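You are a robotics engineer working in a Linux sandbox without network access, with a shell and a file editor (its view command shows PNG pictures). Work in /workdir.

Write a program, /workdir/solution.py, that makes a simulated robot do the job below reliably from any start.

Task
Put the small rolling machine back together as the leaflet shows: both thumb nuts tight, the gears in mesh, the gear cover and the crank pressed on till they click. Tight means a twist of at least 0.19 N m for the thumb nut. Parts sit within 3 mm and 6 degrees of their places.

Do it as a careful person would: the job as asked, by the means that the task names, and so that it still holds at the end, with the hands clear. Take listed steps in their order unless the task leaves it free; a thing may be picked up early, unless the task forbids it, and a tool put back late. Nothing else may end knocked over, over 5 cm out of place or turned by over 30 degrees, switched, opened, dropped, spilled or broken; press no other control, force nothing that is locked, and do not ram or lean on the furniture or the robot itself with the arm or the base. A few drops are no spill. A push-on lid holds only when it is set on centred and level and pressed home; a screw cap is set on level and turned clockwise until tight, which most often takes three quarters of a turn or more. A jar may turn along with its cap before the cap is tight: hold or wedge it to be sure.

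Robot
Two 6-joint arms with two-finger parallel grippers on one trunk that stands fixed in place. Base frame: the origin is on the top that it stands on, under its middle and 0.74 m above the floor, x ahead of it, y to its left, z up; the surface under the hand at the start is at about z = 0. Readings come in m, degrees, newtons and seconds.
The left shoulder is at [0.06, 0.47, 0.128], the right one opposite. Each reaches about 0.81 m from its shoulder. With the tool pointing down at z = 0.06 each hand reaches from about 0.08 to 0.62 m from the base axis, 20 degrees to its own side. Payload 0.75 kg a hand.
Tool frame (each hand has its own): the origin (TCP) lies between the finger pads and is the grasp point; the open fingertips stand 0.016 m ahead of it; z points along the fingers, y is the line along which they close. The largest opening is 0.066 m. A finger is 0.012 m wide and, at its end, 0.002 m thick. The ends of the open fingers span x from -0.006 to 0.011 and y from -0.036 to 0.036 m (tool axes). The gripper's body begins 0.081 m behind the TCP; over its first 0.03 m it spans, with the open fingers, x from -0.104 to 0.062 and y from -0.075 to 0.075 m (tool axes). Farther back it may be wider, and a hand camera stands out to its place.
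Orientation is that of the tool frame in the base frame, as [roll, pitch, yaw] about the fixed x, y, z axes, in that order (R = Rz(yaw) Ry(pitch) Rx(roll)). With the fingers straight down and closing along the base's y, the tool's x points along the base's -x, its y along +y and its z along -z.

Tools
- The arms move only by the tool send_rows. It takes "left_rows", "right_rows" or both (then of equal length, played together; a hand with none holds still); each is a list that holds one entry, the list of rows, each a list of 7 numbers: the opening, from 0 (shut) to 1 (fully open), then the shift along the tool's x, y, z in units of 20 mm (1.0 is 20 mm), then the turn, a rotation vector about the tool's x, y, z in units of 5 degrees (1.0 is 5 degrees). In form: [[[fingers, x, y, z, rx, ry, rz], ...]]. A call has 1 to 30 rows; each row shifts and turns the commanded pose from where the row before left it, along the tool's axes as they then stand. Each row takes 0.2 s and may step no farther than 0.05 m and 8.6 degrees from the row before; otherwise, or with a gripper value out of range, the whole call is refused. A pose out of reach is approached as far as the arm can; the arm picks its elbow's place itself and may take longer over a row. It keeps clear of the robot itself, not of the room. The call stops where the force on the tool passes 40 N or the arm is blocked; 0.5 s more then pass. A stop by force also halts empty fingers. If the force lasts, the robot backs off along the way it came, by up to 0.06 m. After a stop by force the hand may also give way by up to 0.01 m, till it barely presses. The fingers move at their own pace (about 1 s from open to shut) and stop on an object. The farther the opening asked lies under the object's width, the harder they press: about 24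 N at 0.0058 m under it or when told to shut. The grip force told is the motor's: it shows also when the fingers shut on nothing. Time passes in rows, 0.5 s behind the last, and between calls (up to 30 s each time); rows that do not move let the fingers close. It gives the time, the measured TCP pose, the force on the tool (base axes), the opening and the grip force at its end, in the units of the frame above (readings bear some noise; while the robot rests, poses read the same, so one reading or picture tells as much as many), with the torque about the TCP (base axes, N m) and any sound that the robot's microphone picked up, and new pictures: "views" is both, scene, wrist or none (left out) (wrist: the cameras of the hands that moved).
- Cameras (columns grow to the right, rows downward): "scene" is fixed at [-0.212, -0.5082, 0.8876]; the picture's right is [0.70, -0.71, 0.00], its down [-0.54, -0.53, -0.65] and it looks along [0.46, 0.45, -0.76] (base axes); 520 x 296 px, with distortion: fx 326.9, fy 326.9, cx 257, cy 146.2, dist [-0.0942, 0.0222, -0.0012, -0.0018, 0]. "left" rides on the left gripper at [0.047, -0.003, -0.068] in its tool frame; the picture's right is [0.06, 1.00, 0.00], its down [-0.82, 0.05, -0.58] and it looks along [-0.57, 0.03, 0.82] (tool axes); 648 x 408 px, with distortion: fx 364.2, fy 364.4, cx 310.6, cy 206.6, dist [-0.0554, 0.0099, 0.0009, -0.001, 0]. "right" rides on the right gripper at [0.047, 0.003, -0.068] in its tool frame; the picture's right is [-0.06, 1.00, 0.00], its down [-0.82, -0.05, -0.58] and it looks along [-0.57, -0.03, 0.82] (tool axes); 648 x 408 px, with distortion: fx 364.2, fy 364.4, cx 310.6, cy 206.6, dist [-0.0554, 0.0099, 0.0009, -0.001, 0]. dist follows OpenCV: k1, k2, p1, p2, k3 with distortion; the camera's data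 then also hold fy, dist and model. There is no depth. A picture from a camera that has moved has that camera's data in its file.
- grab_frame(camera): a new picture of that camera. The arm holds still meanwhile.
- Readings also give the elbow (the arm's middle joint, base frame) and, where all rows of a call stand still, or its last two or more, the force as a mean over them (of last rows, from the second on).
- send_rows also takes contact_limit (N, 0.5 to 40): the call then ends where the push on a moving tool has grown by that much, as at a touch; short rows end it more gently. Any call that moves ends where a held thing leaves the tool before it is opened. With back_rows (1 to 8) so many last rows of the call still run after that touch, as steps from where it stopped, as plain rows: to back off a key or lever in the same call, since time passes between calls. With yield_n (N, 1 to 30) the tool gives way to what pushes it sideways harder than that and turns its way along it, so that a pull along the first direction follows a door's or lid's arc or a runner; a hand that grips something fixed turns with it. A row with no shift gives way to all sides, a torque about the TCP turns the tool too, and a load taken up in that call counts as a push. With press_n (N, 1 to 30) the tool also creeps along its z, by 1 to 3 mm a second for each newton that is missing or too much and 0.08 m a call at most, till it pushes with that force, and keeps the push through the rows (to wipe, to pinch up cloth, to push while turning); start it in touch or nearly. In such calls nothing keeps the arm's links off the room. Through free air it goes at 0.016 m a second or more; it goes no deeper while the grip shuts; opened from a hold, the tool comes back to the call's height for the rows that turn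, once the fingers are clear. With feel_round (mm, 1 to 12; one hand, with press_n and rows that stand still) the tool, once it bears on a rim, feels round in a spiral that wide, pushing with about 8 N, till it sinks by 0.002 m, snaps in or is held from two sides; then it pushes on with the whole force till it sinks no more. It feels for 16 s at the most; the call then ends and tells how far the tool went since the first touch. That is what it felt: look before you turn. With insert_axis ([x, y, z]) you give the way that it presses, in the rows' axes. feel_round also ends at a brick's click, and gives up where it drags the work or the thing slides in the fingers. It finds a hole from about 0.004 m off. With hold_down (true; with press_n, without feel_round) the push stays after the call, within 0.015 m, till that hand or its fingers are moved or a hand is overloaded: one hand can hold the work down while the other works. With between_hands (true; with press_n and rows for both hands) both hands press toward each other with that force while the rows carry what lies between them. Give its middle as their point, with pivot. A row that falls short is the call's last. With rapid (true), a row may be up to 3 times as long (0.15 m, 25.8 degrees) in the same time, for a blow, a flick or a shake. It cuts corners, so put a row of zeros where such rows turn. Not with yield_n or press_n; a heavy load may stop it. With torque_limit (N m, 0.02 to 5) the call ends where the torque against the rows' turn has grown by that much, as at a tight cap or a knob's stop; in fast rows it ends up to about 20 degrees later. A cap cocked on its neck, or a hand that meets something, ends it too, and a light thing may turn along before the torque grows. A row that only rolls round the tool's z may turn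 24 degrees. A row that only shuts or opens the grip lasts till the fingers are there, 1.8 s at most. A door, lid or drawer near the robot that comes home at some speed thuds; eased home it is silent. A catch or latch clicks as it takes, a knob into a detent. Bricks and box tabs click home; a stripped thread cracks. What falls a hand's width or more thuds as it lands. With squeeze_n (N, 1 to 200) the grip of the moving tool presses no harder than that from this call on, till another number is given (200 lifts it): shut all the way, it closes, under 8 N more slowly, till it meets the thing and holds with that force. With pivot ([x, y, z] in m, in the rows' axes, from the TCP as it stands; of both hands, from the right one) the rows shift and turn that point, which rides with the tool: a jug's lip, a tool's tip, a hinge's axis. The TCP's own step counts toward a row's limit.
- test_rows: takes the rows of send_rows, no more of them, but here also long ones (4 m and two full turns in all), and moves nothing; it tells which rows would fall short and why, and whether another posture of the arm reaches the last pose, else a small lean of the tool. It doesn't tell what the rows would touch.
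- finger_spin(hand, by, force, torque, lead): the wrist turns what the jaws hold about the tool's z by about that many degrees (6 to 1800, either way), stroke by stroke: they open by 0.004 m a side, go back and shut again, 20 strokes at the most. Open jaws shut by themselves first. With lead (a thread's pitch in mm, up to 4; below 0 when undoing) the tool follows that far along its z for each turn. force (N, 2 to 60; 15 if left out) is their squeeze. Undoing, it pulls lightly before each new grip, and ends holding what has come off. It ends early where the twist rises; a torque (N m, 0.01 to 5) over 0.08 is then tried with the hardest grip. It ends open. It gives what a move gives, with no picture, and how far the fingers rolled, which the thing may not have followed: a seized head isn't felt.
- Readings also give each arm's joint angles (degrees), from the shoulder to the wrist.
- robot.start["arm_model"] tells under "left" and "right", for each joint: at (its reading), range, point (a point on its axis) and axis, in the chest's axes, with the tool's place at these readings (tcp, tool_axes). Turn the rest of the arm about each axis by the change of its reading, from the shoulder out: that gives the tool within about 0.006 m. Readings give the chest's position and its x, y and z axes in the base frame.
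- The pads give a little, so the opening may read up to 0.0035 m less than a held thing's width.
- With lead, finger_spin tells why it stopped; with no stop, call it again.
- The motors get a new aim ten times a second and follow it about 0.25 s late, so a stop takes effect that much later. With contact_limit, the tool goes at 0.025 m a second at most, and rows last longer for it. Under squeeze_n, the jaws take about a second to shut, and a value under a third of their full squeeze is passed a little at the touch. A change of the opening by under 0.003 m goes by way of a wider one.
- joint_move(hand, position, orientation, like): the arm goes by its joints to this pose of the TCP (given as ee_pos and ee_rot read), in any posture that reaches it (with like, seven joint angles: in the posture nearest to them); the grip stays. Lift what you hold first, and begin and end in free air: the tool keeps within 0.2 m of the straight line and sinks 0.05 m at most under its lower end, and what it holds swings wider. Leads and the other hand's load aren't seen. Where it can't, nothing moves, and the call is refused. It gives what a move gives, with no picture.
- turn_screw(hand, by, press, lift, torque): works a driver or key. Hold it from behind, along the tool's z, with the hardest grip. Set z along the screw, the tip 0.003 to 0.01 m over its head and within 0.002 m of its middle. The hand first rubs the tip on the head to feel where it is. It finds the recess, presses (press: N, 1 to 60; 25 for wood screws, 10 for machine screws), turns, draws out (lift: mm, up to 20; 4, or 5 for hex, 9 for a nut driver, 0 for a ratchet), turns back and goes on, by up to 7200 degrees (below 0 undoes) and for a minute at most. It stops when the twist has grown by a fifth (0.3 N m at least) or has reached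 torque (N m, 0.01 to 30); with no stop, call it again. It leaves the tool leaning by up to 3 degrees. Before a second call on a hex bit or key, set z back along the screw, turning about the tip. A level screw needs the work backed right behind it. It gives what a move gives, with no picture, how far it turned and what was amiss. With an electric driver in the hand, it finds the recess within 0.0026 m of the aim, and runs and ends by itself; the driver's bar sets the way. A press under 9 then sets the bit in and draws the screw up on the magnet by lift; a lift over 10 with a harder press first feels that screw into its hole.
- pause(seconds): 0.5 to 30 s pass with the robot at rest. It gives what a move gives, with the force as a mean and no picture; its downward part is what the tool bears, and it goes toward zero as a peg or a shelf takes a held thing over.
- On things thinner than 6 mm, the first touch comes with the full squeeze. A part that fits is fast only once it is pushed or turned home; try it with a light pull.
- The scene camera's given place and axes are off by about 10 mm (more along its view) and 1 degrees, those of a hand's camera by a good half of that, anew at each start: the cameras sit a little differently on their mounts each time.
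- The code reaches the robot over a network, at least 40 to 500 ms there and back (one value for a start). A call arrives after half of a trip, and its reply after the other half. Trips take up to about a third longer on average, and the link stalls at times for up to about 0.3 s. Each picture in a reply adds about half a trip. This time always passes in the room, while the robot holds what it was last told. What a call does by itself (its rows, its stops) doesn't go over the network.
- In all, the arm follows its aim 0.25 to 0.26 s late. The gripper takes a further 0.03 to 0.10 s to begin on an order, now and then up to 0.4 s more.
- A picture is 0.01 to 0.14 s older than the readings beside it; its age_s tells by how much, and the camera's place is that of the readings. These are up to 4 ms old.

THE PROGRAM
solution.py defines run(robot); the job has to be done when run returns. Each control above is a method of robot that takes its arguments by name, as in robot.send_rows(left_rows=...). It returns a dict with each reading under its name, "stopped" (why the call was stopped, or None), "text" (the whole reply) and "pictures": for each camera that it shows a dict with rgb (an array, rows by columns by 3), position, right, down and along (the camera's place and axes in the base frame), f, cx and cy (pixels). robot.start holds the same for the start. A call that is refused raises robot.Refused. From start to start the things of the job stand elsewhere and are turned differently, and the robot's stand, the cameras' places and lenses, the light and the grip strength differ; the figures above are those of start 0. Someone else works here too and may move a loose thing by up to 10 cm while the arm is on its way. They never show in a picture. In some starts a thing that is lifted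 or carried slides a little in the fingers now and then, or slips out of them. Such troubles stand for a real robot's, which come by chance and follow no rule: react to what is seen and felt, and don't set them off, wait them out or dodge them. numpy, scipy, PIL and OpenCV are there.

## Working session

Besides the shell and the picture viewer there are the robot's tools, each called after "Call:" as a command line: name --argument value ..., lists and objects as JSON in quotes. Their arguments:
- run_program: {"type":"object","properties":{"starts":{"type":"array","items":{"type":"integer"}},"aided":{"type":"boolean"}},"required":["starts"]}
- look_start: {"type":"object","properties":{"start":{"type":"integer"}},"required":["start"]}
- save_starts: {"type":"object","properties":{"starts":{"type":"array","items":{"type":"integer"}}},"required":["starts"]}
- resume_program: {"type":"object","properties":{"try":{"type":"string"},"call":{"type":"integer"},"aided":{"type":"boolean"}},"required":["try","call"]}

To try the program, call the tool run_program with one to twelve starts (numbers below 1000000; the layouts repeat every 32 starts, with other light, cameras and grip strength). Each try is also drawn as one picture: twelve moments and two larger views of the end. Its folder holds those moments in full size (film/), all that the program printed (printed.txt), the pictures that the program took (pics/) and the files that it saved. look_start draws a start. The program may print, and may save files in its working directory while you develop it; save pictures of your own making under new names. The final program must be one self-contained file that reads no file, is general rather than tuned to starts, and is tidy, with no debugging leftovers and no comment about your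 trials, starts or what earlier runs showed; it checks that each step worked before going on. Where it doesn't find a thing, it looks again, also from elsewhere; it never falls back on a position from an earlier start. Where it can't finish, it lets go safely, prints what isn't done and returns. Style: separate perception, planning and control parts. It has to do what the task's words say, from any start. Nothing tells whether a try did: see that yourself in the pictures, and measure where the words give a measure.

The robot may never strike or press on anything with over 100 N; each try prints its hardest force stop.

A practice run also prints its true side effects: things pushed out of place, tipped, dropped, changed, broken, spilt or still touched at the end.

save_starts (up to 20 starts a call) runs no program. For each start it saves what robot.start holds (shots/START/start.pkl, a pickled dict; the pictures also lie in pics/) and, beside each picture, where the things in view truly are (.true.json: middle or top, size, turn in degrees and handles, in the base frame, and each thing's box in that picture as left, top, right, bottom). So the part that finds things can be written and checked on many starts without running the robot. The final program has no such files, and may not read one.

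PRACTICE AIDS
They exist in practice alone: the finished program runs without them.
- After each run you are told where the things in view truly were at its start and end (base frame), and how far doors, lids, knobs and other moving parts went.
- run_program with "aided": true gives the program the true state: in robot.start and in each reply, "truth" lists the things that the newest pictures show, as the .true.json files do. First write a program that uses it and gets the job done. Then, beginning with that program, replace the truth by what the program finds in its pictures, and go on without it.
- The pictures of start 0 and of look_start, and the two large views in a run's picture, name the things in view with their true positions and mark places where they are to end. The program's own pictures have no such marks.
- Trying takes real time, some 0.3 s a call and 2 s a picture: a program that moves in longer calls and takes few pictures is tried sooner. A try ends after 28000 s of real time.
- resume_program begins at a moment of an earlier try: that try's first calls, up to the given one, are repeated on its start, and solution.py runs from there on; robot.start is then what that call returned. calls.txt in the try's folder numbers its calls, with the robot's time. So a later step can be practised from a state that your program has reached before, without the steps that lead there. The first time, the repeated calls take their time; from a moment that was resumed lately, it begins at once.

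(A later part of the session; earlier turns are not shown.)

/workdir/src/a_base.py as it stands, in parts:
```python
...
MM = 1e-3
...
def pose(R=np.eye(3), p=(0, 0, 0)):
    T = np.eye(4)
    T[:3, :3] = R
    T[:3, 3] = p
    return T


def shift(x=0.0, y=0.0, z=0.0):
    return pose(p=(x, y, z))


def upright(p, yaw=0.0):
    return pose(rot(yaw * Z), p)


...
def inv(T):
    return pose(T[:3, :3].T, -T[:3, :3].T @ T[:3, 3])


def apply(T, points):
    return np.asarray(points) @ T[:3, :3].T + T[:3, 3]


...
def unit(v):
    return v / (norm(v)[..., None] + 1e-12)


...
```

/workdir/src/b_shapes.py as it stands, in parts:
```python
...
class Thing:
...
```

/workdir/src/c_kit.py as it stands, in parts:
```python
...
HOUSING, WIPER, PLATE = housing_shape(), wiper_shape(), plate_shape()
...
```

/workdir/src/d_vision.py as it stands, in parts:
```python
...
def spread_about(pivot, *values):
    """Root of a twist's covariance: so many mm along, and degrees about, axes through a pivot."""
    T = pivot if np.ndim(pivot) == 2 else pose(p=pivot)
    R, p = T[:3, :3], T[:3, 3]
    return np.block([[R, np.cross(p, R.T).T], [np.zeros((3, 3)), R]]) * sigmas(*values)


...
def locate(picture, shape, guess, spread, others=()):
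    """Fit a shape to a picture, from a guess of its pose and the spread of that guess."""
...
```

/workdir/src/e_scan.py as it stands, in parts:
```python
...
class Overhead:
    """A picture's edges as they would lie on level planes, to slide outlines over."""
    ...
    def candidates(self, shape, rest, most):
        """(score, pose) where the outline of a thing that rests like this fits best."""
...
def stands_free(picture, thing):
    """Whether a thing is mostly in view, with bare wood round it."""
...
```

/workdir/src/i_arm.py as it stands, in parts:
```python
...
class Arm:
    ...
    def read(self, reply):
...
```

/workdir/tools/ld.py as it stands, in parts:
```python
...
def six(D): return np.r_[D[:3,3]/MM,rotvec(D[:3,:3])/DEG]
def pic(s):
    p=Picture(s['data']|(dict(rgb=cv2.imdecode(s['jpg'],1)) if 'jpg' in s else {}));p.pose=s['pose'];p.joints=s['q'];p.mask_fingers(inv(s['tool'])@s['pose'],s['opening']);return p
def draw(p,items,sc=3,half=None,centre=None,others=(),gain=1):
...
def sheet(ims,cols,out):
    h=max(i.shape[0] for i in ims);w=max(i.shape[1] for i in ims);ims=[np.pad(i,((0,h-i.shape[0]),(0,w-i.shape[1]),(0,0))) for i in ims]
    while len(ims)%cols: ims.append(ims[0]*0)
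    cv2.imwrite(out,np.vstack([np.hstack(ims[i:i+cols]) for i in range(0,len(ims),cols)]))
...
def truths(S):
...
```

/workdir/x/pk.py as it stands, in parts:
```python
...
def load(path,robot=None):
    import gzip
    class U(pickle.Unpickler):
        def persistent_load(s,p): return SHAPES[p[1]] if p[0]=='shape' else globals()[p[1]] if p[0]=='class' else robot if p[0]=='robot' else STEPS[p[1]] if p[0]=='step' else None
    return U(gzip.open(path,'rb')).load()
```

```bash
cd /workdir && cat src/j_crew.py x/dev.py x/pk.py x/e9.py tools/build.py tools/ld.py tools/fits.py tools/sl.py
```

```text
# ---------------------------------------------------------------------------
# Control: both arms at the bench, moving about and looking
# ---------------------------------------------------------------------------

class Crew:
    """The two arms, of which one works at a time while the other stands aside."""

    def __init__(self, robot):
        self.left, self.right = self.arms = Arm(robot, "left"), Arm(robot, "right")
        self.bench = Bench([arm.chain.shoulder for arm in self.arms])
        self.active = None

    def other(self, arm):
        return self.right if arm is self.left else self.left

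    @staticmethod
    def parked(arm):
        return arm.joints_for(tool_frame([0.32, 0.43 * arm.chain.sign, 0.28], -0.15 * arm.chain.sign))

    def space(self, arm, *skip, opening=None, loaded=True):
        """The room that an arm has once the other one stands aside."""
        other = self.other(arm)
        aside = arm_points(other.chain, self.parked(other) if self.active is other else other.q)
        return Space(arm.chain, np.vstack([self.bench.points(*skip), aside]), self.bench.wall, self.bench.floor,
                     opening or arm.opening, arm.load if loaded else None)

    def go(self, arm, q):
        if self.active is self.other(arm):
            self.park(self.active)
        self.active = arm
        for _ in range(3):
            route = self.space(arm).route(arm.q, q)
            if route is None:
                raise Trouble("there is no free way for the %s arm" % arm.side)
            stopped = arm.follow(route)
            if not stopped:
                return
            say("go stopped", stopped)  #dev
            arm.move(shift(z=0.02) @ arm.tool)
        raise Trouble("the %s arm is held up: %s" % (arm.side, stopped))

    def park(self, arm):
        self.go(arm, self.parked(arm))
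        self.active = None

    def look(self, arm, target, distance, bearing=0.0, slant=0.3, screens=()):
        """A picture of a target; None if the arm has no view of it."""
        q = plan_view(self.space(arm), screens, arm.mount, target, distance, bearing, slant)
        if q is None:
            return None
        self.go(arm, q)
        return arm.picture()

    def sweep(self, coverage, take_in, enough, most):
        """Take the views of a coverage in turn until enough has been seen, or so many were taken."""
        while most and coverage.views:
            gain, arm, q = coverage.next_view(self.active)
            if enough(gain):
                return
            if self.space(arm).gap(q) > 18 * MM:
                self.go(arm, q)
                picture = arm.picture()
                take_in(picture)
                coverage.add(picture, self.bench.things())
                say("sweep", arm.side, "%.3f" % gain)  #dev
                most -= 1


def table_cells():
    """Points all over the part of the table that the arms can work on."""
    cells = sheet_of(np.arange(-0.08, 0.56, 0.015), np.arange(-0.42, 0.7, 0.015)).reshape(-1, 3)
    return cells[norm(np.abs(cells) - [0.06, 0.47, 0]) > 0.11]


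def resting(shape):
    return [shift(z=PLATE_REST if shape is PLATE else 0.0)]


class Survey:
    """The first look round: calibrates both arms, finds the parts and maps the table."""

    VIEWS = (0.3, 0, 0.2), (0.3, 1.4, 0.5), (0.3, -1.4, 0.5), (0.3, 3.1, 0.4), (0.3, 0, 0.55), (0.27, 0, 0)

    def __init__(self, crew):
        self.crew, self.bench = crew, crew.bench
        self.pictures = {arm: [] for arm in crew.arms}

    def run(self):
        crew = self.crew
        for arm in (crew.right, crew.left):
            arm.take_aim()
        crew.park(crew.right)
        for arm in crew.arms:
            self.find_mount(arm)
        self.calibrate(crew.left, HOUSING, np.array([0.24, 0.12, 0]))
        plate = self.find_landmark(crew.left, PLATE, np.array([0.34, -0.04, 0]), rough=False)
        self.align(plate, self.calibrate(crew.right, PLATE, plate[:3, 3]))
        self.take_stock()

    @staticmethod
    def find_mount(arm):
        shots = []
        for opening in (0.03, 0.008, FULL_OPENING):
            arm.set_fingers(opening)
            arm.picture()
            shots.append((Picture(arm.reply["pictures"][arm.side]), arm.opening))
        arm.mount = fit_mount(shots, arm.mount)

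    def find_landmark(self, arm, shape, near, rough):
        """The pose of a large thing, looked for round a likely place."""
        cells, found = table_cells(), []

        def take_in(picture):
            found.extend(fit for fit in sightings(Overhead(picture), shape, resting(shape)[0], rough=rough)
                         if fit.support > 0.75)

        self.crew.sweep(Coverage(cells, np.exp(-norm(cells - near) / 0.06), [arm]), take_in, lambda _: found, 12)
        if not found:
            raise Trouble("the %s was not found" % shape.name)
        return upright(found[0].pose[:3, 3] * [1, 1, 0], yaw_of(found[0].pose)) @ resting(shape)[0]

    def calibrate(self, arm, shape, near):
        """Learn an arm's errors from views all round one thing; gives that thing's pose."""
        for _ in range(3):
            calibration = Calibration(arm.chain, arm.mount, self.find_landmark(arm, shape, near, rough=True))
            pictures = []
            for distance, bearing, slant in self.VIEWS:
                landmark = Thing(shape, calibration.landmark())
                picture = self.crew.look(arm, landmark.middle * [1, 1, 0.6], distance + 0.03 * (shape is PLATE),
                                         bearing, slant)
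                if picture is None:
                    continue
                spread = calibration.spread(arm.q) if calibration.views else \
                    spread_about(inv(landmark.pose) @ picture.pose, 10, 10, 8, 2.5, 2.5, 4)
                fit = locate(picture, shape, landmark.pose, spread)
                if fit.support > 0.65:
                    calibration.add(arm.q, inv(picture.pose) @ fit.pose, fit.information)
                    arm.mount = calibration.mount()
                    pictures.append(picture)
            if len(pictures) >= 4:
                self.pictures[arm] = pictures
                say("calibrated", arm.side, len(pictures), calibration.x[:9] / DEG)  #dev
                return calibration.landmark()
        raise Trouble("the %s arm could not be calibrated" % arm.side)

    def align(self, by_left, by_right):
        """Correct both waists so that the arms agree on where one thing lies."""
        left, right = (np.cross(Z, T[:3, 3] - arm.chain.shoulder)[:2] for arm, T in zip(self.crew.arms, (by_left, by_right)))
        turns = np.linalg.solve(np.c_[left, -right], (by_right - by_left)[:2, 3])
        say("align", turns / DEG, "yaw left", wrap(yaw_of(by_left) + turns[0] - yaw_of(by_right) - turns[1], np.pi) / DEG)  #dev
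        if np.abs(turns).max() < 4.5 * DEG:
            for arm, turn in zip(self.crew.arms, turns):
                arm.chain.offsets = arm.chain.offsets - arm.chain.sign * turn * np.eye(6)[0]

    def take_stock(self):
        crew, bench = self.crew, self.bench
        search, pictures = Search(LOOSE, resting), []
        cells = table_cells()
        cells = np.vstack([cells, cells[(cells[:, 1] > 0.1) & (cells[:, 1] < 0.58) & (cells[:, 0] > 0.05)][::2] + 0.08 * Z])
        coverage = Coverage(cells, np.ones(len(cells)), crew.arms)

        def take_in(picture):
            search.add(picture)
            pictures.append(picture)

        for arm, earlier in self.pictures.items():
            for picture in earlier:
                picture.pose = arm.chain.true_pose(picture.joints) @ arm.mount
                take_in(picture)
                coverage.add(picture, bench.things())
        crew.sweep(coverage, take_in, lambda gain: gain < 0.02 and not search.missing(), 24)
        found = search.found()
        for thing in found:
            thing.pose = upright(thing.pose[:3, 3] * [1, 1, 0], yaw_of(thing.pose)) @ resting(thing.shape)[0]
        if HOUSING in search.missing():
            raise Trouble("the housing was not found")
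        bench.machine = next(thing for thing in found if thing.shape is HOUSING)
        bench.parts = [thing for thing in found if thing.shape is not HOUSING]
        bench.fixtures += [Thing(REST, shift(z=-PLATE_REST) @ part.pose) for part in found if part.shape is PLATE]
        for _ in range(4):
            if find_rack(crew, pictures, RACKED):
                break
            crew.sweep(coverage, take_in, lambda _: False, 3)
        else:
            raise Trouble("the rack was not found")
        for picture in pictures:
            bench.table.add(picture, bench.things())
        bench.read_map()
        bench.floor = 0.0


def find_rack(crew, pictures, racked):
    """Find the rack by the parts in it and enter both; tells whether that worked."""
    bench = crew.bench
    for guess in rack_guesses(pictures, racked):
        things = [Thing(shape, guess @ pose(p=np.array(place) * MM)) for shape, place in racked]
        picture = crew.look(crew.left, apply(guess, 0.08 * Z), 0.32, slant=0.35)
        pictures += [picture] if picture else []
        seen = []
        for thing, (_, place) in zip(things, racked):
            others = [other for other in things if other is not thing] + [Thing(RACK, guess)]
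            views = sorted(pictures, key=lambda view: -view.shows(thing.skin).mean())[:3]
            fit = max((locate(view, thing.shape, thing.pose, rest_spread(thing.shape, thing.pose, 5, 1), others)
                       for view in views), key=lambda fit: fit.support * min(fit.count, 80))
            if fit.support > 0.6:
                thing.pose = upright([*fit.pose[:2, 3], thing.pose[2, 3]], yaw_of(guess))
                seen.append((np.array(place[:2]) * MM, fit.pose[:2, 3]))
        say("rack", six(guess), len(seen))  #dev
        if len(seen) >= max(len(racked) - 1, 1):
            bench.rack = Thing(RACK, level_fit(*map(np.array, zip(*seen))) if len(seen) > 2 else guess)
            for thing in things:
                thing.pose = upright(thing.pose[:3, 3], yaw_of(bench.rack.pose))
            bench.parts += things
            return True
    return False
import time,os,traceback
cv2.setNumThreads(1)
np.set_printoptions(precision=2,suppress=True,linewidth=220)
LOGF=open('log.txt','w');T0=time.time();TAP=[None];SHOTS=[];VERB=[0]
def say(*a): print(TAP[0].n if TAP[0] else 0,*a,file=LOGF,flush=True)
class Tap:
    def __init__(s,robot): s.r=robot;s.start=robot.start;s.Refused=robot.Refused;s.n=0;s.truth=list(robot.start.get('truth',[]));TAP[0]=s;s.clock=0
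    def __getattr__(s,k):
        f=getattr(s.r,k)
        def g(**kw):
            d=f(**kw);s.n+=1;s.clock=d.get('clock',s.clock)
            if d.get('truth'): s.truth=d['truth']
            extra=[l for l in d['text'].split('\n') if not l.startswith(('clock','left_','right_','chest','left joints','right joints','stops so far'))]
            if extra: say('   #',k,' | '.join(extra)[:400])
            return d
        return g
def six(D): return np.r_[D[:3,3]/MM,rotvec(D[:3,:3])/DEG]
_send=Arm.send
def send(s,aims,*a,**k):
    q0=s.q;c0=s.aim;r=_send(s,aims,*a,**k)
    if VERB[0]: say('    ',s.side[0],len(aims),'daim',(aims[-1]-c0)/DEG,'dq',(s.q-q0)/DEG,'lead',(s.aim-s.q)/DEG,'p',s.tool[:3,3]/MM,'F',s.force)
    return r
Arm.send=send
_picture=Arm.picture
def picture(s):
    p=_picture(s);d=s.reply['pictures'][s.side];p.shot=dict(i=len(SHOTS),data={k:v for k,v in d.items() if k!='rgb'},jpg=cv2.imencode('.jpg',p.rgb,[1,96,cv2.IMWRITE_JPEG_SAMPLING_FACTOR,cv2.IMWRITE_JPEG_SAMPLING_FACTOR_444])[1],q=s.q,side=s.side,pose=p.pose,tool=s.tool,opening=s.opening,n=s.robot.n,truth=s.robot.truth,fits=[],tag='');SHOTS.append(p.shot);return p
Arm.picture=picture
_locate=locate;QUIET=('sightings','<genexpr>','fit_mount')
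def locate(p,shape,guess,spread,others=()):
    f=_locate(p,shape,guess,spread,others);who=sys._getframe(1).f_code.co_name
    if hasattr(p,'shot') and who not in QUIET:
        p.shot['fits'].append((key(shape),guess,f.pose,spread,[(key(t.shape),t.pose) for t in others]));p.shot['tag']=who
        say('   loc',p.shot['i'],who,key(shape),round(f.support,2),f.count,six(inv(guess)@f.pose).round(1))
    return f
import sys
def keep(obj,name):
    dump((obj,TAP[0].n,TAP[0].truth),f'state_{TAP[0].n}.gz');say('STATE',name,'clock %.0f wall %.0f cpu %.0f'%(TAP[0].clock,time.time()-T0,time.process_time()))
def finish(): pickle.dump(SHOTS,open('shots.pkl','wb'));say('END clock %.0f wall %.0f cpu %.0f'%(TAP[0].clock,time.time()-T0,time.process_time()))
def true_pose(t): return upright([*t['centre'][:2],t['foot_top_z'][0]],t['yaw']*DEG)@shift(-.0327*(t['name']=='crank'))
import pickle,io,types
def _shapes():
    d={v.name:v for v in list(globals().values()) if isinstance(v,Shape)}
    for k in range(len(STEPS)+1): machine_shape(k).key=f'machine{k}';d[f'machine{k}']=machine_shape(k)
    return d
SHAPES=_shapes()
def key(sh): return getattr(sh,'key',sh.name)
class Pk(pickle.Pickler):
    def persistent_id(s,o):
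        if isinstance(o,Shape): return ('shape',key(o)) if key(o) in SHAPES else ('none',0)
        if isinstance(o,type) and globals().get(o.__name__) is o and o.__module__==Shape.__module__: return ('class',o.__name__)
        if type(o).__name__=='Tap': return ('robot',0)
        if isinstance(o,Step): return ('step',[i for i,t in enumerate(STEPS) if t is o][0])
    def reducer_override(s,o):
        if isinstance(o,Picture): return (object.__new__,(Picture,),{k:(v.astype(np.uint8) if k=='free' else v) for k,v in o.__dict__.items() if k in('size','focal','centre','lens','pose','free','joints')})
        if isinstance(o,Arm): return (object.__new__,(Arm,),o.__dict__|dict(reply={k:v for k,v in o.reply.items() if k!='pictures'}))
        return NotImplemented
def dump(o,path):
    import gzip
    with gzip.open(path,'wb',1) as f: Pk(f).dump(o)
def load(path,robot=None):
    import gzip
    class U(pickle.Unpickler):
        def persistent_load(s,p): return SHAPES[p[1]] if p[0]=='shape' else globals()[p[1]] if p[0]=='class' else robot if p[0]=='robot' else STEPS[p[1]] if p[0]=='step' else None
    return U(gzip.open(path,'rb')).load()
def run(robot):
    crew=Crew(Tap(robot))
    try:
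        Survey(crew).run();keep(crew,'survey');b=crew.bench
        T=[t for s in SHOTS for t in s['truth'] if 'centre' in t]
        e=[(p.shape.name,min([norm(true_pose(t)[:2,3]-p.pose[:2,3])/MM for t in T if t['name']==p.shape.name],default=999)) for p in b.parts+[b.machine]]
        say('RESULT',len(e),'worst %s %.0f'%max(e,key=lambda a:a[1]),'median %.0f'%np.median([a[1] for a in e]),'wall %.3f'%b.wall,'shots',len(SHOTS))
    except Exception: say('RESULT',traceback.format_exc())
    finally: finish()
import sys,glob
parts=[open(f).read() for f in sorted(glob.glob('/workdir/src/*.py'))]
s=''.join(parts)
if len(sys.argv)==1: s=''.join(l for l in s.splitlines(True) if not l.rstrip().endswith('#dev'))
for extra in sys.argv[1:]: s+='\n\n'+open(f'/workdir/x/{extra}.py').read()
compile(s,'solution.py','exec');open('/workdir/solution.py','w').write(s);print(len(s.splitlines()),'lines')
import glob,pickle,sys,time,json
exec(''.join(open(f).read() for f in sorted(glob.glob('/workdir/src/*.py'))))
exec(open('/workdir/x/pk.py').read())
def say(*a): pass
def true_pose(t): return upright([*t['centre'][:2],t['foot_top_z'][0]],t['yaw']*DEG)@shift(-.0327*(t['name']=='crank'))
np.set_printoptions(precision=2,suppress=True,linewidth=200)
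def six(D): return np.r_[D[:3,3]/MM,rotvec(D[:3,:3])/DEG]
def pic(s):
    p=Picture(s['data']|(dict(rgb=cv2.imdecode(s['jpg'],1)) if 'jpg' in s else {}));p.pose=s['pose'];p.joints=s['q'];p.mask_fingers(inv(s['tool'])@s['pose'],s['opening']);return p
def draw(p,items,sc=3,half=None,centre=None,others=(),gain=1):
    im=cv2.resize(np.clip(p.rgb[:,:,::-1].astype(float)*gain,0,255).astype(np.uint8),None,fx=sc,fy=sc,interpolation=cv2.INTER_CUBIC);allp=[]
    for k,(sh,T,*o) in enumerate(items):
        pts=visible_edges(p,sh,T,o[0] if o else others)[0]
        if not len(pts): continue
        u=p.pixels(apply(T,pts));ok=p.shows(apply(T,pts));allp.append(u[ok])
        for a in u[ok]: cv2.circle(im,tuple(((a+.5)*sc*8-4).astype(int)),8,[(0,0,255),(0,255,0),(255,0,255),(0,255,255)][k%4],-1,cv2.LINE_AA,3)
    if half:
        c=np.array(centre) if centre is not None else (np.vstack(allp).mean(0) if sum(map(len,allp)) else p.centre);c=(c*sc).astype(int);h=int(half*sc)
        im=np.pad(im,((h,h),(h,h),(0,0)))[c[1]:c[1]+2*h,c[0]:c[0]+2*h]
    return im
def sheet(ims,cols,out):
    h=max(i.shape[0] for i in ims);w=max(i.shape[1] for i in ims);ims=[np.pad(i,((0,h-i.shape[0]),(0,w-i.shape[1]),(0,0))) for i in ims]
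    while len(ims)%cols: ims.append(ims[0]*0)
    cv2.imwrite(out,np.vstack([np.hstack(ims[i:i+cols]) for i in range(0,len(ims),cols)]))
def label(im,t): im=np.ascontiguousarray(im);cv2.putText(im,t,(3,13),0,.45,(0,255,255),1);return im
def dims(build,x0,pics,T0,sig=(2,2,.2,.1,.1,.01),psig=.7,cam=(.4,.4,.4,.1,.1,.1)):
    x=np.array(x0,float);n=len(x);m=len(pics);g=np.zeros(6);c=np.zeros((m,6))
    P=np.r_[np.broadcast_to(psig,n),sigmas(*sig),np.tile(sigmas(*cam),m)]
    f=[locate(p,build(*x),T0,np.diag(sigmas(*sig))) for p in pics];T0=max(f,key=lambda a:a.support*min(a.count,60)).pose
    for it,reach in enumerate((5,4,3,3,2,2,2,1.5,1.5)):
        H=np.diag(P**-2.);b=-np.r_[x-x0,g,c.ravel()]/P**2;sh=build(*x);res=[]
        for i,p in enumerate(pics):
            T=T0@twist(g+c[i]);eye=apply(inv(T),p.pose[:3,3]);pts,tan,sg=sh.edges(eye);ok=~sh.hides(pts,eye,-.35*MM)&p.shows(apply(T,pts))
            if ok.sum()<5: continue
            u,nr,J=linearise(p,T,pts[ok],tan[ok]);off,st=p.find_edges(u,nr,sg[ok],np.full(len(u),float(reach)));A=np.zeros((len(u),len(P)))
            for k in range(n):
                for e in(1e-3,-1e-3):
                    p2=build(*(x+np.eye(n)[k]*e)).edges(eye)[0]
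                    if len(p2)==len(pts): A[:,k]=(J[:,:3]*(p2-pts)[ok]).sum(1)/e;break
            A[:,n:n+6]=J;A[:,n+6+6*i:n+12+6*i]=J;w=st**2/(st**2+14**2)/.3**2/(1+(off/(.5*reach))**2)**2
            H+=A.T@(A*w[:,None]);b+=A.T@(w*off);res.append(np.mean((abs(off)<.9)*np.minimum(st/16,1)))
        d=np.linalg.solve(H,b);x=x+d[:n];g=g+d[n:n+6];c=c+d[n+6:].reshape(m,6)
    print('x',x,'sd',np.sqrt(np.diag(np.linalg.inv(H)))[:n],'sup',np.array(res),'pose',six(T0@twist(g)))
    return build(*x),[T0@twist(g+c[i]) for i in range(m)]

def truths(S):
    T=[]
    for s in S:
        for t in s['truth']:
            if 'centre' in t and not any(u['name']==t['name'] and norm(np.subtract(u['centre'],t['centre']))<.005 for u in T): T.append(t)
    tr={}
    for t in T: tr.setdefault(t['name'],[]).append(upright([*t['centre'][:2],t['foot_top_z'][0]],t['yaw']*DEG)@shift(-.0327*(t['name']=='crank')))
    return tr
# fits.py run cols scale half idx...   (idx: n or a-b)
exec(open('/workdir/tools/ld.py').read())
S=pickle.load(open(glob.glob('/workdir/runs/'+sys.argv[1])[0]+'/shots.pkl','rb'));ims=[]
idx=[i for a in sys.argv[5:] for i in (range(int(a.split('-')[0]),int(a.split('-')[1])+1) if '-' in a else [int(a)]) if i<len(S)]
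for i in idx:
    s=S[i];p=pic(s);half=int(sys.argv[4]);sc=float(sys.argv[3])
    im=draw(p,[(SHAPES[n],T,[Thing(SHAPES[a],b) for a,b in o]) for n,g,T,sp,o in s["fits"]],sc,half or None,gain=1.2)
    ims.append(label(im,f"{i} n{s['n']} {s['tag']}"))
sheet(ims,int(sys.argv[2]),'/workdir/v/a.png')
import re,sys
for l in open(sys.argv[1]+'/log.txt'):
    l=re.sub(r'\s+',' ',l.rstrip()).replace('[ ','[').replace(' ]',']')
    print(l[:int(sys.argv[2]) if len(sys.argv)>2 else 200])
```

```bash
cd /workdir && cat x/lab.py x/e5.py x/e7.py; cat runs/032_start3/log.txt | cut -c1-200 | head -40; ls -la runs/032_start19; ls shots/0 shots/0/pics
```

```text
import json
SHAPES={s.name:s for s in HANDLING}|{HOUSING.name:HOUSING}
class Lab:
    def __init__(s,robot,start):
        s.r=Tap(robot);s.L=Arm(s.r,'left');s.R=Arm(s.r,'right');s.shots=[];s.fitted=[];s.step=0
        s.things=[Thing(SHAPES[t['name']],upright([*t['centre'][:2],t['foot_top_z'][0]],t['yaw']*DEG)@shift(-.0327*(t['name']=='crank'))) for t in robot.start['truth'] if t['name'] in SHAPES]
        inr=[t for t in s.things if t.shape in(LONG_ROLLER,SHORT_ROLLER,WIPER,TUBE)]
        c=np.mean([t.pose[:3,3] for t in inr],0)*[1,1,0]
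        s.things+=[Thing(RACK,upright(c,yaw_of(inr[0].pose))),Thing(MAST,np.eye(4)),Thing(FOOT,shift(.06,.47)),Thing(FOOT,shift(.06,-.47)),Thing(LEAFLET,shift(.47,.108))]
        s.H=s.get(HOUSING)
    def get(s,shape,k=0): return [t for t in s.things if t.shape is shape][k]
    def all(s): return s.things+[Thing(t.shape,s.H.pose@t.pose) for t in s.fitted]
    def space(s,a,skip=(),opening=None,load=True):
        o=s.R if a is s.L else s.L;return Space(a.chain,[t for t in s.all() if t not in skip]+arm_things(o.chain,o.q),opening or a.opening,a.load if load else None)
    def go(s,a,q,**k):
        t=time.time();r=s.space(a).route(a.q,q)
        if time.time()-t>1: say('slow route',time.time()-t)
        if r is None: pickle.dump((s.space(a).__dict__|dict(hand=a.opening,load=a.load and (a.load.shape.name,a.load.pose),chain=a.chain.__dict__),a.q,q),open('noroute.pkl','wb'));raise Trouble('no route')
        st=a.follow(r,**k)
        if st: raise Trouble(st)
    def view(s,a,target,dist,bearing,slant,tag=''):
        sp=s.space(a);best=None
        home=yaw_to(a.chain.shoulder-target)
        for dd,db,ds,roll in itertools.product((0,.03,.06,.1),(0,.4,-.4),(0,-.25,.25),(0,.6,-.6,1.2,-1.2,2,-2,3)):
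            c=dd*8+abs(db)+abs(ds)*2+abs(roll)*.2
            if best and c>best[0]: continue
            q=view_joints(sp,a.mount,target,dist+dd,home+bearing+db,max(0,slant+ds),roll)
            if q is None: continue
            c+=strain(q)
            if (best is None or c<best[0]) and sp.gap(q)>.018: best=(c,q)
        if best is None: raise Trouble('no view')
        s.go(a,best[1]);return s.snap(a,tag)
    def snap(s,a,tag=''):
        p=a.picture();s.shots.append(dict(data=a.reply['pictures'][a.side],q=a.q,side=a.side,pose=p.pose,tool=a.tool,opening=a.opening,n=s.r.n,tag=tag,truth=s.r.truth,fits=[]));return p
    def loc(s,p,shape,guess,spread,others=(),tag=''):
        f=locate(p,shape,guess,spread,others);s.shots[-1]['fits'].append((shape.name if shape.name!='machine' else s.step,guess,f.pose,spread,[(a.name,b) for a,b in others]))
        say('  loc',len(s.shots)-1,tag,shape.name,round(f.support,2),f.count,six(inv(guess)@f.pose),'sd',norm(f.spread)/sigmas(1,1,1,1,1,1));return f
    def truth(s,name,near):
        c=[t for t in s.r.truth if t['name']==name]
        if c:
            t=min(c,key=lambda t:norm(np.array(t['centre'])-near));H=[t for t in s.r.truth if t['name']=='end housing']
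            rel=apply(inv(upright([*H[0]['centre'][:2],0],H[0]['yaw']*DEG)),t['centre'])/MM if H else None
            say('  TRUTH',name,t['centre'],'rel',rel,'yaw',t['yaw'],'tilt',t['tilt'],t['foot_top_z'],'housing',[(h['centre'],h['yaw'],h['tilt']) for h in H])
    def mount(s,a):
        shots=[]
        for o in(.03,.008,.066):
            a.set_fingers(o);p=a.picture();shots.append((Picture(a.reply['pictures'][a.side]),a.opening))
        m=fit_mount(shots,a.mount);say('mount',six(inv(a.mount)@m));a.mount=m
    def calibrate(s,a,thing):
        cal=Calibration(a.chain,a.mount,thing.pose);target=apply(thing.pose,[0,0,0 if thing.shape is PLATE else .05 if s.step<7 else .14])
        for k,(d,b,sl) in enumerate([(.3,0,.2),(.3,1.4,.5),(.3,-1.4,.5),(.3,3.1,.4),(.3,0,.55),(.27,0,0)]):
            try: p=s.view(a,target,d+.03*(thing.shape is PLATE),b,sl,'cal')
            except Trouble: continue
            others=[(t.shape,t.pose) for t in s.things if t is not thing and t is not s.H]
            f=s.loc(p,thing.shape,cal.landmark(),cal.spread(a.q) if k else spread_about(inv(thing.pose)@p.pose,10,10,6,2.5,2.5,4),others)
            if f.support>.6: cal.add(a.q,inv(p.pose)@f.pose,f.information);a.mount=cal.mount()
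        say(cal.x[:9]/DEG,six(inv(thing.pose)@cal.landmark()));thing.pose=cal.landmark()
    def park(s,a): s.go(a,a.joints_for(tool_frame([.32,.43*a.chain.sign,.27],-.15*a.chain.sign)))
    def save(s): pickle.dump(s.shots,open('shots.pkl','wb'))
    def keep(s,name):
        st=dict(things=[(t.shape.name,t.pose) for t in s.things],fitted=[(t.shape.name,t.pose) for t in s.fitted],step=s.step,n=s.r.n,arms=[{k:v for k,v in a.__dict__.items() if k in('mount','aim','drift','grip')}|dict(off=a.chain.offsets,sag=a.chain.sag,load=a.load and (a.load.shape.name,a.load.pose)) for a in(s.L,s.R)])
        pickle.dump(st,open(f'state_{s.r.n}.pkl','wb'));say('STATE',name,s.r.n,'wall %.0f'%(time.time()-T0))
    @staticmethod
    def resume(robot,path):
        st=pickle.load(open(path,'rb'));s=Lab.__new__(Lab);s.r=Tap(robot);s.r.n=st['n'];s.shots=[];s.step=st['step']
        al=SHAPES|{x.name:x for x in(RACK,MAST,FOOT,LEAFLET)};s.things=[Thing(al[n],p) for n,p in st['things']];s.fitted=[Thing(al[n],p) for n,p in st['fitted']];s.H=s.get(HOUSING)
        for side,d in zip(('left','right'),st['arms']):
            a=Arm.__new__(Arm);a.robot=s.r;a.side=side;a.chain=Chain(side,[.06,.47 if side=='left' else -.47,.128]);a.chain.offsets=d.pop('off');a.chain.sag=d.pop('sag');l=d.pop('load');a.__dict__.update(d);a.load=l and Thing(al[l[0]],l[1]);a.read(robot.start);setattr(s,side[0].upper(),a)
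        return s
    def others(s,*skip): return [(t.shape,t.pose) for t in s.all() if t not in skip and t.shape in SHAPES.values()]
    def pick(s,a,t,place,rise,tilts=TILTS):
        h=HANDLING[t.shape];op=h.width*MM+SPARE;top=t.shape.corners[:,2].max()
        a.set_fingers(.066);p=s.view(a,apply(t.pose,[0,0,top-.005]),.15,0,.4)
        tall=top>.1
        f=s.loc(p,t.shape,t.pose,spread_about([0,0,0],5,5,1.5,*[1.5 if tall else .3]*2,(18 if t.shape is GEAR else 3) if h.period else 0),s.others(t),'far');t.pose=f.pose
        _,grip=plan_grip(s.space(a,[t],op-.003),t,place,rise,tilts);say('grip',six(grip))
        a.set_fingers(op);H=shift(z=pick_heights(t.shape)[2])@t.pose@grip;s.go(a,a.joints_for(H));p=s.snap(a)
        f=s.loc(p,t.shape,t.pose,np.c_[f.spread,spread_about(inv(t.pose)@p.pose,.7,.7,.7,.2,.2,.2)][:,:],s.others(t),'near');t.pose=f.pose
        T=t.pose@grip;n0=s.r.n;a.move(shift(z=.006)@T);a.settle(shift(z=.006)@T,2*MM,2*MM,DEG,PAD,2);a.move(T);a.settle(T,1.1*MM,.9*MM,.8*DEG,PAD);e0=six(inv(T)@a.tool)
        a.set_fingers(0);say('pick',t.shape.name,'calls',s.r.n-n0,'err',e0,'after',six(inv(T)@a.tool),'open',a.opening,'grip',a.reply[a.side+'_grasp_force'],'F',a.force)
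        G=inv(grip);m=inv(a.tool)@t.pose;D=untwist(m@grip);D[[1,3,5]]=0;a.load=Thing(t.shape,twist(D)@G);s.things.remove(t)
        a.move(shift(z=h.lift*MM)@a.tool);s.in_hand(a,s.snap(a))
    def in_hand(s,a,p):
        l=a.load;T=a.tool@l.pose;sp=spread_about(inv(l.pose)@pose(p=PAD),1.5,.3,1.5,.4,2,3 if l.shape is GEAR else .5)
        f=s.loc(p,l.shape,T,sp,tag='hand');new=inv(a.tool)@f.pose;say('     in hand change',six(new@inv(l.pose)),'foot',(new[:3,3]-l.pose[:3,3])/MM);l.pose=new
    def see_machine(s,a,p):
        oth=([(a.load.shape,a.tool@a.load.pose)] if a.load else [])
        f=s.loc(p,machine_shape(s.step),s.H.pose,spread_about([0,0,.06 if s.step<7 else .15],2,2,1,.3,.3,1),oth,'machine')
        if f.support>.5: s.H.pose=f.pose
    def approach(s,a,st,yaw=0):
        h=HANDLING[st.shape];rise=(st.start-st.seat+8)*MM
        place=s.H.pose@upright([st.x*MM,0,st.seat*MM],yaw)
        c,P=place_options(s.space(a,(),h.width*MM+.008,False),place,st.shape,inv(a.load.pose),rise)[0];rel=upright(place[:3,3]*0,yaw_of(inv(s.H.pose)@P));rel=shift(st.x*MM,0,st.seat*MM)@rel
        sp=s.space(a);best=None;side=h.width*MM/2+.014
        T=s.H.pose@shift(0,0,(st.start-st.seat+10)*MM)@rel@inv(a.load.pose)
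        for d in ([s.H.pose[:3,1]*k for k in(.03,-.03)] if st.start<100 else [T[:3,1]*k for k in(side,-side)] if st.shape is TUBE else [s.H.pose[:3,1]*k for k in(.05,-.05)] if st.shape is COVER else [Z*.008]):
            q=a.chain.joints_for(pose(p=d)@T)
            if q is not None:
                c=-sp.gap(q)
                if best is None or c<best[0]-.002: best=(c,q)
        s.go(a,best[1]);p=s.snap(a);s.in_hand(a,p);s.see_machine(a,p)
        return rel
    def foot(s,a,rel): return six(inv(s.H.pose@shift(rel[0,3]))@a.tool@a.load.pose@inv(pose(rel[:3,:3])))
    def at(s,a,st,rel,z,dx=0,dy=0): return s.H.pose@shift(dx*MM,dy*MM,(z-st.seat)*MM)@rel@inv(a.load.pose)
    def release(s,a,st,rel):
        a.set_fingers(a.opening+.009);s.fitted.append(Thing(st.shape,rel));l=a.load;a.load=None
        a.move(shift(z=max(.03,(200-st.seat-HANDLING[st.shape].tips)*MM if st.seat>100 else .04))@a.tool);s.snap(a,'after');s.truth(st.shape.name,apply(s.H.pose@rel,[0,0,.01]))
def insert(s,a,st,rel,tries=6):
    pt=a.load.pose[:3,3]
    a.move(s.at(a,st,rel,st.start+8));say(' hover',s.foot(a,rel))
    if st.start>st.mouth:
        a.settle(s.at(a,st,rel,st.start+6),point=pt,up=2*MM)
        a.move(s.at(a,st,rel,st.mouth+6),pace=.003,contact_limit=8);say(' through',s.foot(a,rel),a.force,a.reply['stopped']);s.snap(a,'through')
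    for k in range(tries):
        T=s.at(a,st,rel,st.mouth+3.5);a.move(T);n0=s.r.n;a.settle(T,.7*MM,1.5*MM,point=pt);say(' settled',s.r.n-n0,s.foot(a,rel),a.force)
        a.move(s.at(a,st,rel,st.mouth-6),pace=.003,free=False);f=s.foot(a,rel);say(' peck',k,f,a.force)
        if f[2]<st.mouth-3: break
    else: raise Trouble('not in')
    if st.seat+6<st.mouth-6: a.move(s.at(a,st,rel,st.seat+4),pace=.008,free=False,contact_limit=15);say(' near',s.foot(a,rel),a.force)
    for k in range(6):
        a.move(s.at(a,st,rel,st.seat-4),pace=.003,free=False);f=s.foot(a,rel);say(' seat',f,a.force)
        if f[2]<st.seat+2.5: break
        T=s.at(a,st,rel,f[2]+2.5);a.move(T);a.settle(T,.6*MM,1.5*MM,point=pt,tries=3);say('  again',s.foot(a,rel))
def wiggle(s,a,st,rel,z,r1=2.0,n=17):
    a.follow([a.joints_for(s.at(a,st,rel,z,r*np.cos(k),r*np.sin(k))) for k,r in zip(np.arange(n+1)*np.pi/4,np.r_[np.linspace(1,r1,n),0])],free=False);say('   wig',s.foot(a,rel),a.force)
def roll(s,a,ang,step=22*DEG,**k):
    n=int(abs(ang)/step)+1;t=a.reply['clock'];q0=a.q
    a.read(s.r.send_rows(**{a.side+'_rows':[[[a.grip,0,0,0,0,0,ang/n/(5*DEG)]]*n]},**k))
    a.aim=a.q if a.reply['stopped'] else a.aim-np.eye(6)[5]*ang*a.chain.sign
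    say('  roll',round(ang/DEG),'dt %.1f'%(a.reply['clock']-t),'dq',(a.q-q0)/DEG,'lead',(a.aim-a.q)/DEG,'p',apply(inv(s.H.pose),a.tool[:3,3])/MM,a.force,a.reply[a.side+'_wrist_torque'],a.opening,a.reply['stopped'])
def click(s,a,st,rel):
    pt=a.load.pose[:3,3]
    a.move(s.at(a,st,rel,st.start+8));a.settle(s.at(a,st,rel,st.start+4),1.5*MM,point=pt,up=2*MM);say(' hover',s.foot(a,rel))
    for k in range(6):
        T=s.at(a,st,rel,st.mouth+3.5);a.move(T);n0=s.r.n;a.settle(T,.7*MM,1.5*MM,point=pt);say(' settled',s.r.n-n0,s.foot(a,rel),a.force)
        if k==0: p=s.snap(a);s.in_hand(a,p);s.see_machine(a,p);s.truth(st.shape.name,a.tool[:3,3]);say(s.foot(a,rel));continue
        a.move(s.at(a,st,rel,st.mouth-7),pace=.003,free=False);f=s.foot(a,rel);say(' peck',k,f,a.force)
        if f[2]<st.mouth-3: break
    else: raise Trouble('no')
    for z in np.r_[np.arange(st.mouth-10,st.seat-35,-3)]:
        a.move(s.at(a,st,rel,z),pace=.003,free=False);say(' z',z,s.foot(a,rel),a.force)
        if a.force[2]>25 or 'click' in a.reply['text']: break
    s.snap(a,'pressed');s.truth(st.shape.name,a.tool[:3,3]);say(list(a.reply)[-8:])
    a.move(s.at(a,st,rel,st.seat),free=False)
def run(robot):
    s=Lab.resume(robot,'/workdir/runs/029_start17/state_441.pkl');a=s.R
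    try:
        st=STEPS[13];rel=upright([0,0,.142],round(yaw_of(inv(s.H.pose)@a.tool@a.load.pose)/np.pi)*np.pi);click(s,a,st,rel);s.release(a,st,rel);s.step+=1
        a.set_fingers(.066);s.view(a,apply(s.H.pose,[0,0,.16]),.14,0,.7,'m');s.park(a);s.keep('crank')
        a=s.L;a.set_fingers(.066);p=s.view(a,apply(s.H.pose,[0,0,.14]),.2,0,.3);s.H.pose=s.loc(p,machine_shape(14),s.H.pose,spread_about([0,0,.14],8,8,1,.3,.3,2)).pose
        st=STEPS[14];s.pick(a,s.get(st.shape),s.H.pose@upright([st.x*MM,0,st.seat*MM]),(st.start-st.seat+8)*MM);s.keep('held')
        rel=s.approach(a,st);click(s,a,st,rel);s.release(a,st,rel);s.step+=1
        a.set_fingers(.066);s.view(a,apply(s.H.pose,[0,0,.16]),.16,0,.9,'m');s.view(a,apply(s.H.pose,[0,0,.16]),.16,1.5,.9,'m');s.keep('end')
    finally: s.save();print(time.time()-T0)
17 sweep left 0.825
19 sweep left 0.242
21 sweep left 0.075
23 sweep left 0.046
25 sweep left 0.022
27 sweep left 0.013
29 sweep left 0.015
31 sweep left 0.007
33 sweep left 0.008
35 sweep left 0.006
37 sweep left 0.005
39 sweep left 0.006
39 RESULT Traceback (most recent call last):
  File "solution.py", line 1748, in run
    Survey(crew).run();keep(crew,'survey');b=crew.bench
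    ~~~~~~~~~~~~~~~~^^
  File "solution.py", line 1554, in run
    self.calibrate(crew.left, HOUSING, np.array([0.24, 0.12, 0]))
    ~~~~~~~~~~~~~~^^^^^^^^^^^^^^^^^^^^^^^^^^^^^^^^^^^^^^^^^^^^^^^
  File "solution.py", line 1584, in calibrate
    calibration = Calibration(arm.chain, arm.mount, self.find_landmark(arm, shape, near, rough=True))
                                                    ~~~~~~~~~~~~~~~~~~^^^^^^^^^^^^^^^^^^^^^^^^^^^^^^
  File "solution.py", line 1578, in find_landmark
    raise Trouble("the %s was not found" % shape.name)
<run_path>.Trouble: the end housing was not found

39 END clock 66 wall 39 cpu 6
total 4884
drwxr-xr-x  4 agent agent    4096 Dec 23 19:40 .
drwxr-xr-x 46 agent agent    4096 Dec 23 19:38 ..
-rw-r--r--  1 agent agent    1314 Jan  1  1970 calls.txt
drwxr-xr-x  2 agent agent    4096 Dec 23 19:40 film
-rw-r--r--  1 agent agent 1375646 Jan  1  1970 film.png
-rw-r--r--  1 agent agent    1512 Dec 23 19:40 log.txt
drwxr-xr-x  2 agent agent    4096 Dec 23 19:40 pics
-rw-r--r--  1 agent agent       0 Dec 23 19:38 printed.txt
-rw-r--r--  1 agent agent 3149071 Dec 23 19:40 shots.pkl
-rw-r--r--  1 agent agent   81976 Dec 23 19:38 solution.py
-rw-r--r--  1 agent agent  363457 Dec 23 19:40 state_66.gz
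shots/0:
pics
start.pkl

shots/0/pics:
000_left.json
000_left.png
000_left.true.json
000_right.json
000_right.png
000_right.true.json
000_scene.json
000_scene.png
000_scene.true.json
```

```bash
cd /workdir && cat > tools/t_rough.py <<'E'
exec(open('/workdir/tools/ld.py').read())
S=pickle.load(open('/workdir/runs/'+sys.argv[1]+'/shots.pkl','rb'))
for s in S[6:]:
    p=pic(s);t=time.time();o=Overhead(p);out=[]
    for dz in (0,-.016,.016,-.032,.032):
        sc,T=o.candidates(HOUSING,shift(z=dz),1)[0]
        mid=apply(T,[0,0,.026]);ray=unit(mid-p.pose[:3,3]);a=unit(np.cross(ray,X));F=pose(np.c_[a,np.cross(ray,a),ray],mid)
        sp=spread_about(inv(T)@F,2.5,2.5,10,3,3,2.5)
        f=max((locate(p,HOUSING,g,spread_about(inv(g)@F,2.5,2.5,10,3,3,2.5)) for g in (T,T@upright((0,0,0),np.pi))),key=lambda f:f.support)
        out.append('%.2f/%.2f%s(%.0f,%.0f,%.0f)'%(sc,f.support,'F' if stands_free(p,Thing(HOUSING,T)) else '-',*(f.pose[:3,3]/MM)))
    print(s['i'],*out,'%.1fs'%(time.time()-t))
print(truths(S)['end housing'][0][:3,3])
E
python tools/t_rough.py 032_start3
```

```text
6 0.40/0.38F(131,146,12) 0.38/0.33F(129,139,-2) 0.43/0.38F(131,146,12) 0.33/0.54-(172,322,-44) 0.36/0.37F(131,146,13) 1.6s
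7 0.42/0.64-(463,245,-12) 0.43/0.63-(463,246,-12) 0.41/0.44F(442,138,26) 0.38/0.64-(490,282,-40) 0.46/0.55-(474,42,26) 1.4s
8 0.42/0.40-(477,139,-1) 0.42/0.47-(494,112,-29) 0.44/0.42-(458,138,36) 0.37/0.36F(489,253,-39) 0.46/0.43-(458,137,37) 1.4s
9 0.59/0.84-(85,170,-7) 0.50/0.63F(361,-113,-13) 0.57/0.89-(85,165,-1) 0.40/0.43F(68,183,-14) 0.50/0.88-(85,165,-1) 1.5s
10 0.41/0.35-(482,79,8) 0.37/0.42-(489,47,-17) 0.46/0.41-(481,80,25) 0.36/0.43-(485,257,-32) 0.50/0.47-(480,11,28) 1.5s
11 0.45/0.45-(464,-61,8) 0.41/0.51-(476,12,-15) 0.49/0.45F(465,-32,8) 0.42/0.49F(387,-127,-43) 0.51/0.42F(455,-32,22) 1.5s
12 0.44/0.46F(120,148,-0) 0.44/0.56F(117,149,-2) 0.44/0.57F(121,147,1) 0.39/0.46F(120,148,-0) 0.41/0.49F(122,147,1) 1.5s
13 0.46/0.55F(356,-110,-15) 0.46/0.61F(363,-120,-26) 0.43/0.41F(345,-89,12) 0.41/0.62F(365,-124,-31) 0.39/0.42-(343,-84,18) 1.5s
14 0.42/0.67-(491,250,-3) 0.42/0.69-(494,249,-27) 0.44/0.99-(98,162,11) 0.42/0.68-(497,248,-30) 0.45/0.98-(99,163,11) 1.5s
15 0.47/0.95-(80,181,-10) 0.48/0.95-(80,181,-10) 0.43/0.90-(81,182,-11) 0.42/0.95-(80,181,-11) 0.40/0.90-(81,182,-11) 1.4s
16 0.41/0.45F(104,165,-7) 0.42/0.41F(100,166,-5) 0.41/0.54F(119,158,-7) 0.40/0.44F(98,168,-7) 0.39/0.46F(121,158,-5) 1.5s
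17 0.46/0.32F(372,-117,-15) 0.48/0.31F(371,-116,-15) 0.39/0.29F(367,-110,0) 0.45/0.30F(371,-117,-16) 0.39/0.31F(367,-106,7) 1.5s
[0.11 0.18 0.  ]
```

```bash
cd /workdir && cat > tools/t_r2.py <<'E'
exec(open('/workdir/tools/ld.py').read())
S=pickle.load(open('/workdir/runs/'+sys.argv[1]+'/shots.pkl','rb'));ims=[]
for i in map(int,sys.argv[2:]):
    s=S[i];p=pic(s);o=Overhead(p)
    sc,T=o.candidates(HOUSING,shift(z=0),1)[0]
    mid=apply(T,[0,0,.026]);ray=unit(mid-p.pose[:3,3]);a=unit(np.cross(ray,X));F=pose(np.c_[a,np.cross(ray,a),ray],mid)
    f=max((locate(p,HOUSING,g,spread_about(inv(g)@F,2.5,2.5,10,3,3,2.5)) for g in (T,T@upright((0,0,0),np.pi))),key=lambda f:f.support)
    ims.append(draw(p,[(HOUSING,T),(HOUSING,f.pose)],1.2));print(six(T),six(f.pose),f.support)
sheet(ims,2,'v/a.png')
E
python tools/t_r2.py 032_start3 6 9 12 15
```

```text
[128.   138.21   0.     0.     0.   -28.42] [131.06 145.68  12.01   1.21  -1.06 -25.76] 0.37590491771698
[ 84.24 165.53   0.     0.     0.   -25.26] [ 85.16 169.51  -7.41   1.17   3.77 -24.9 ] 0.8358221650123596
[120.84 149.78   0.     0.     0.   154.74] [120.2  147.88  -0.27  -2.57   9.41 153.65] 0.4575376510620117
[ 75.76 177.59   0.     0.     0.   -28.42] [ 79.72 181.37 -10.32   1.48   1.46 -26.61] 0.9537037014961243
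```

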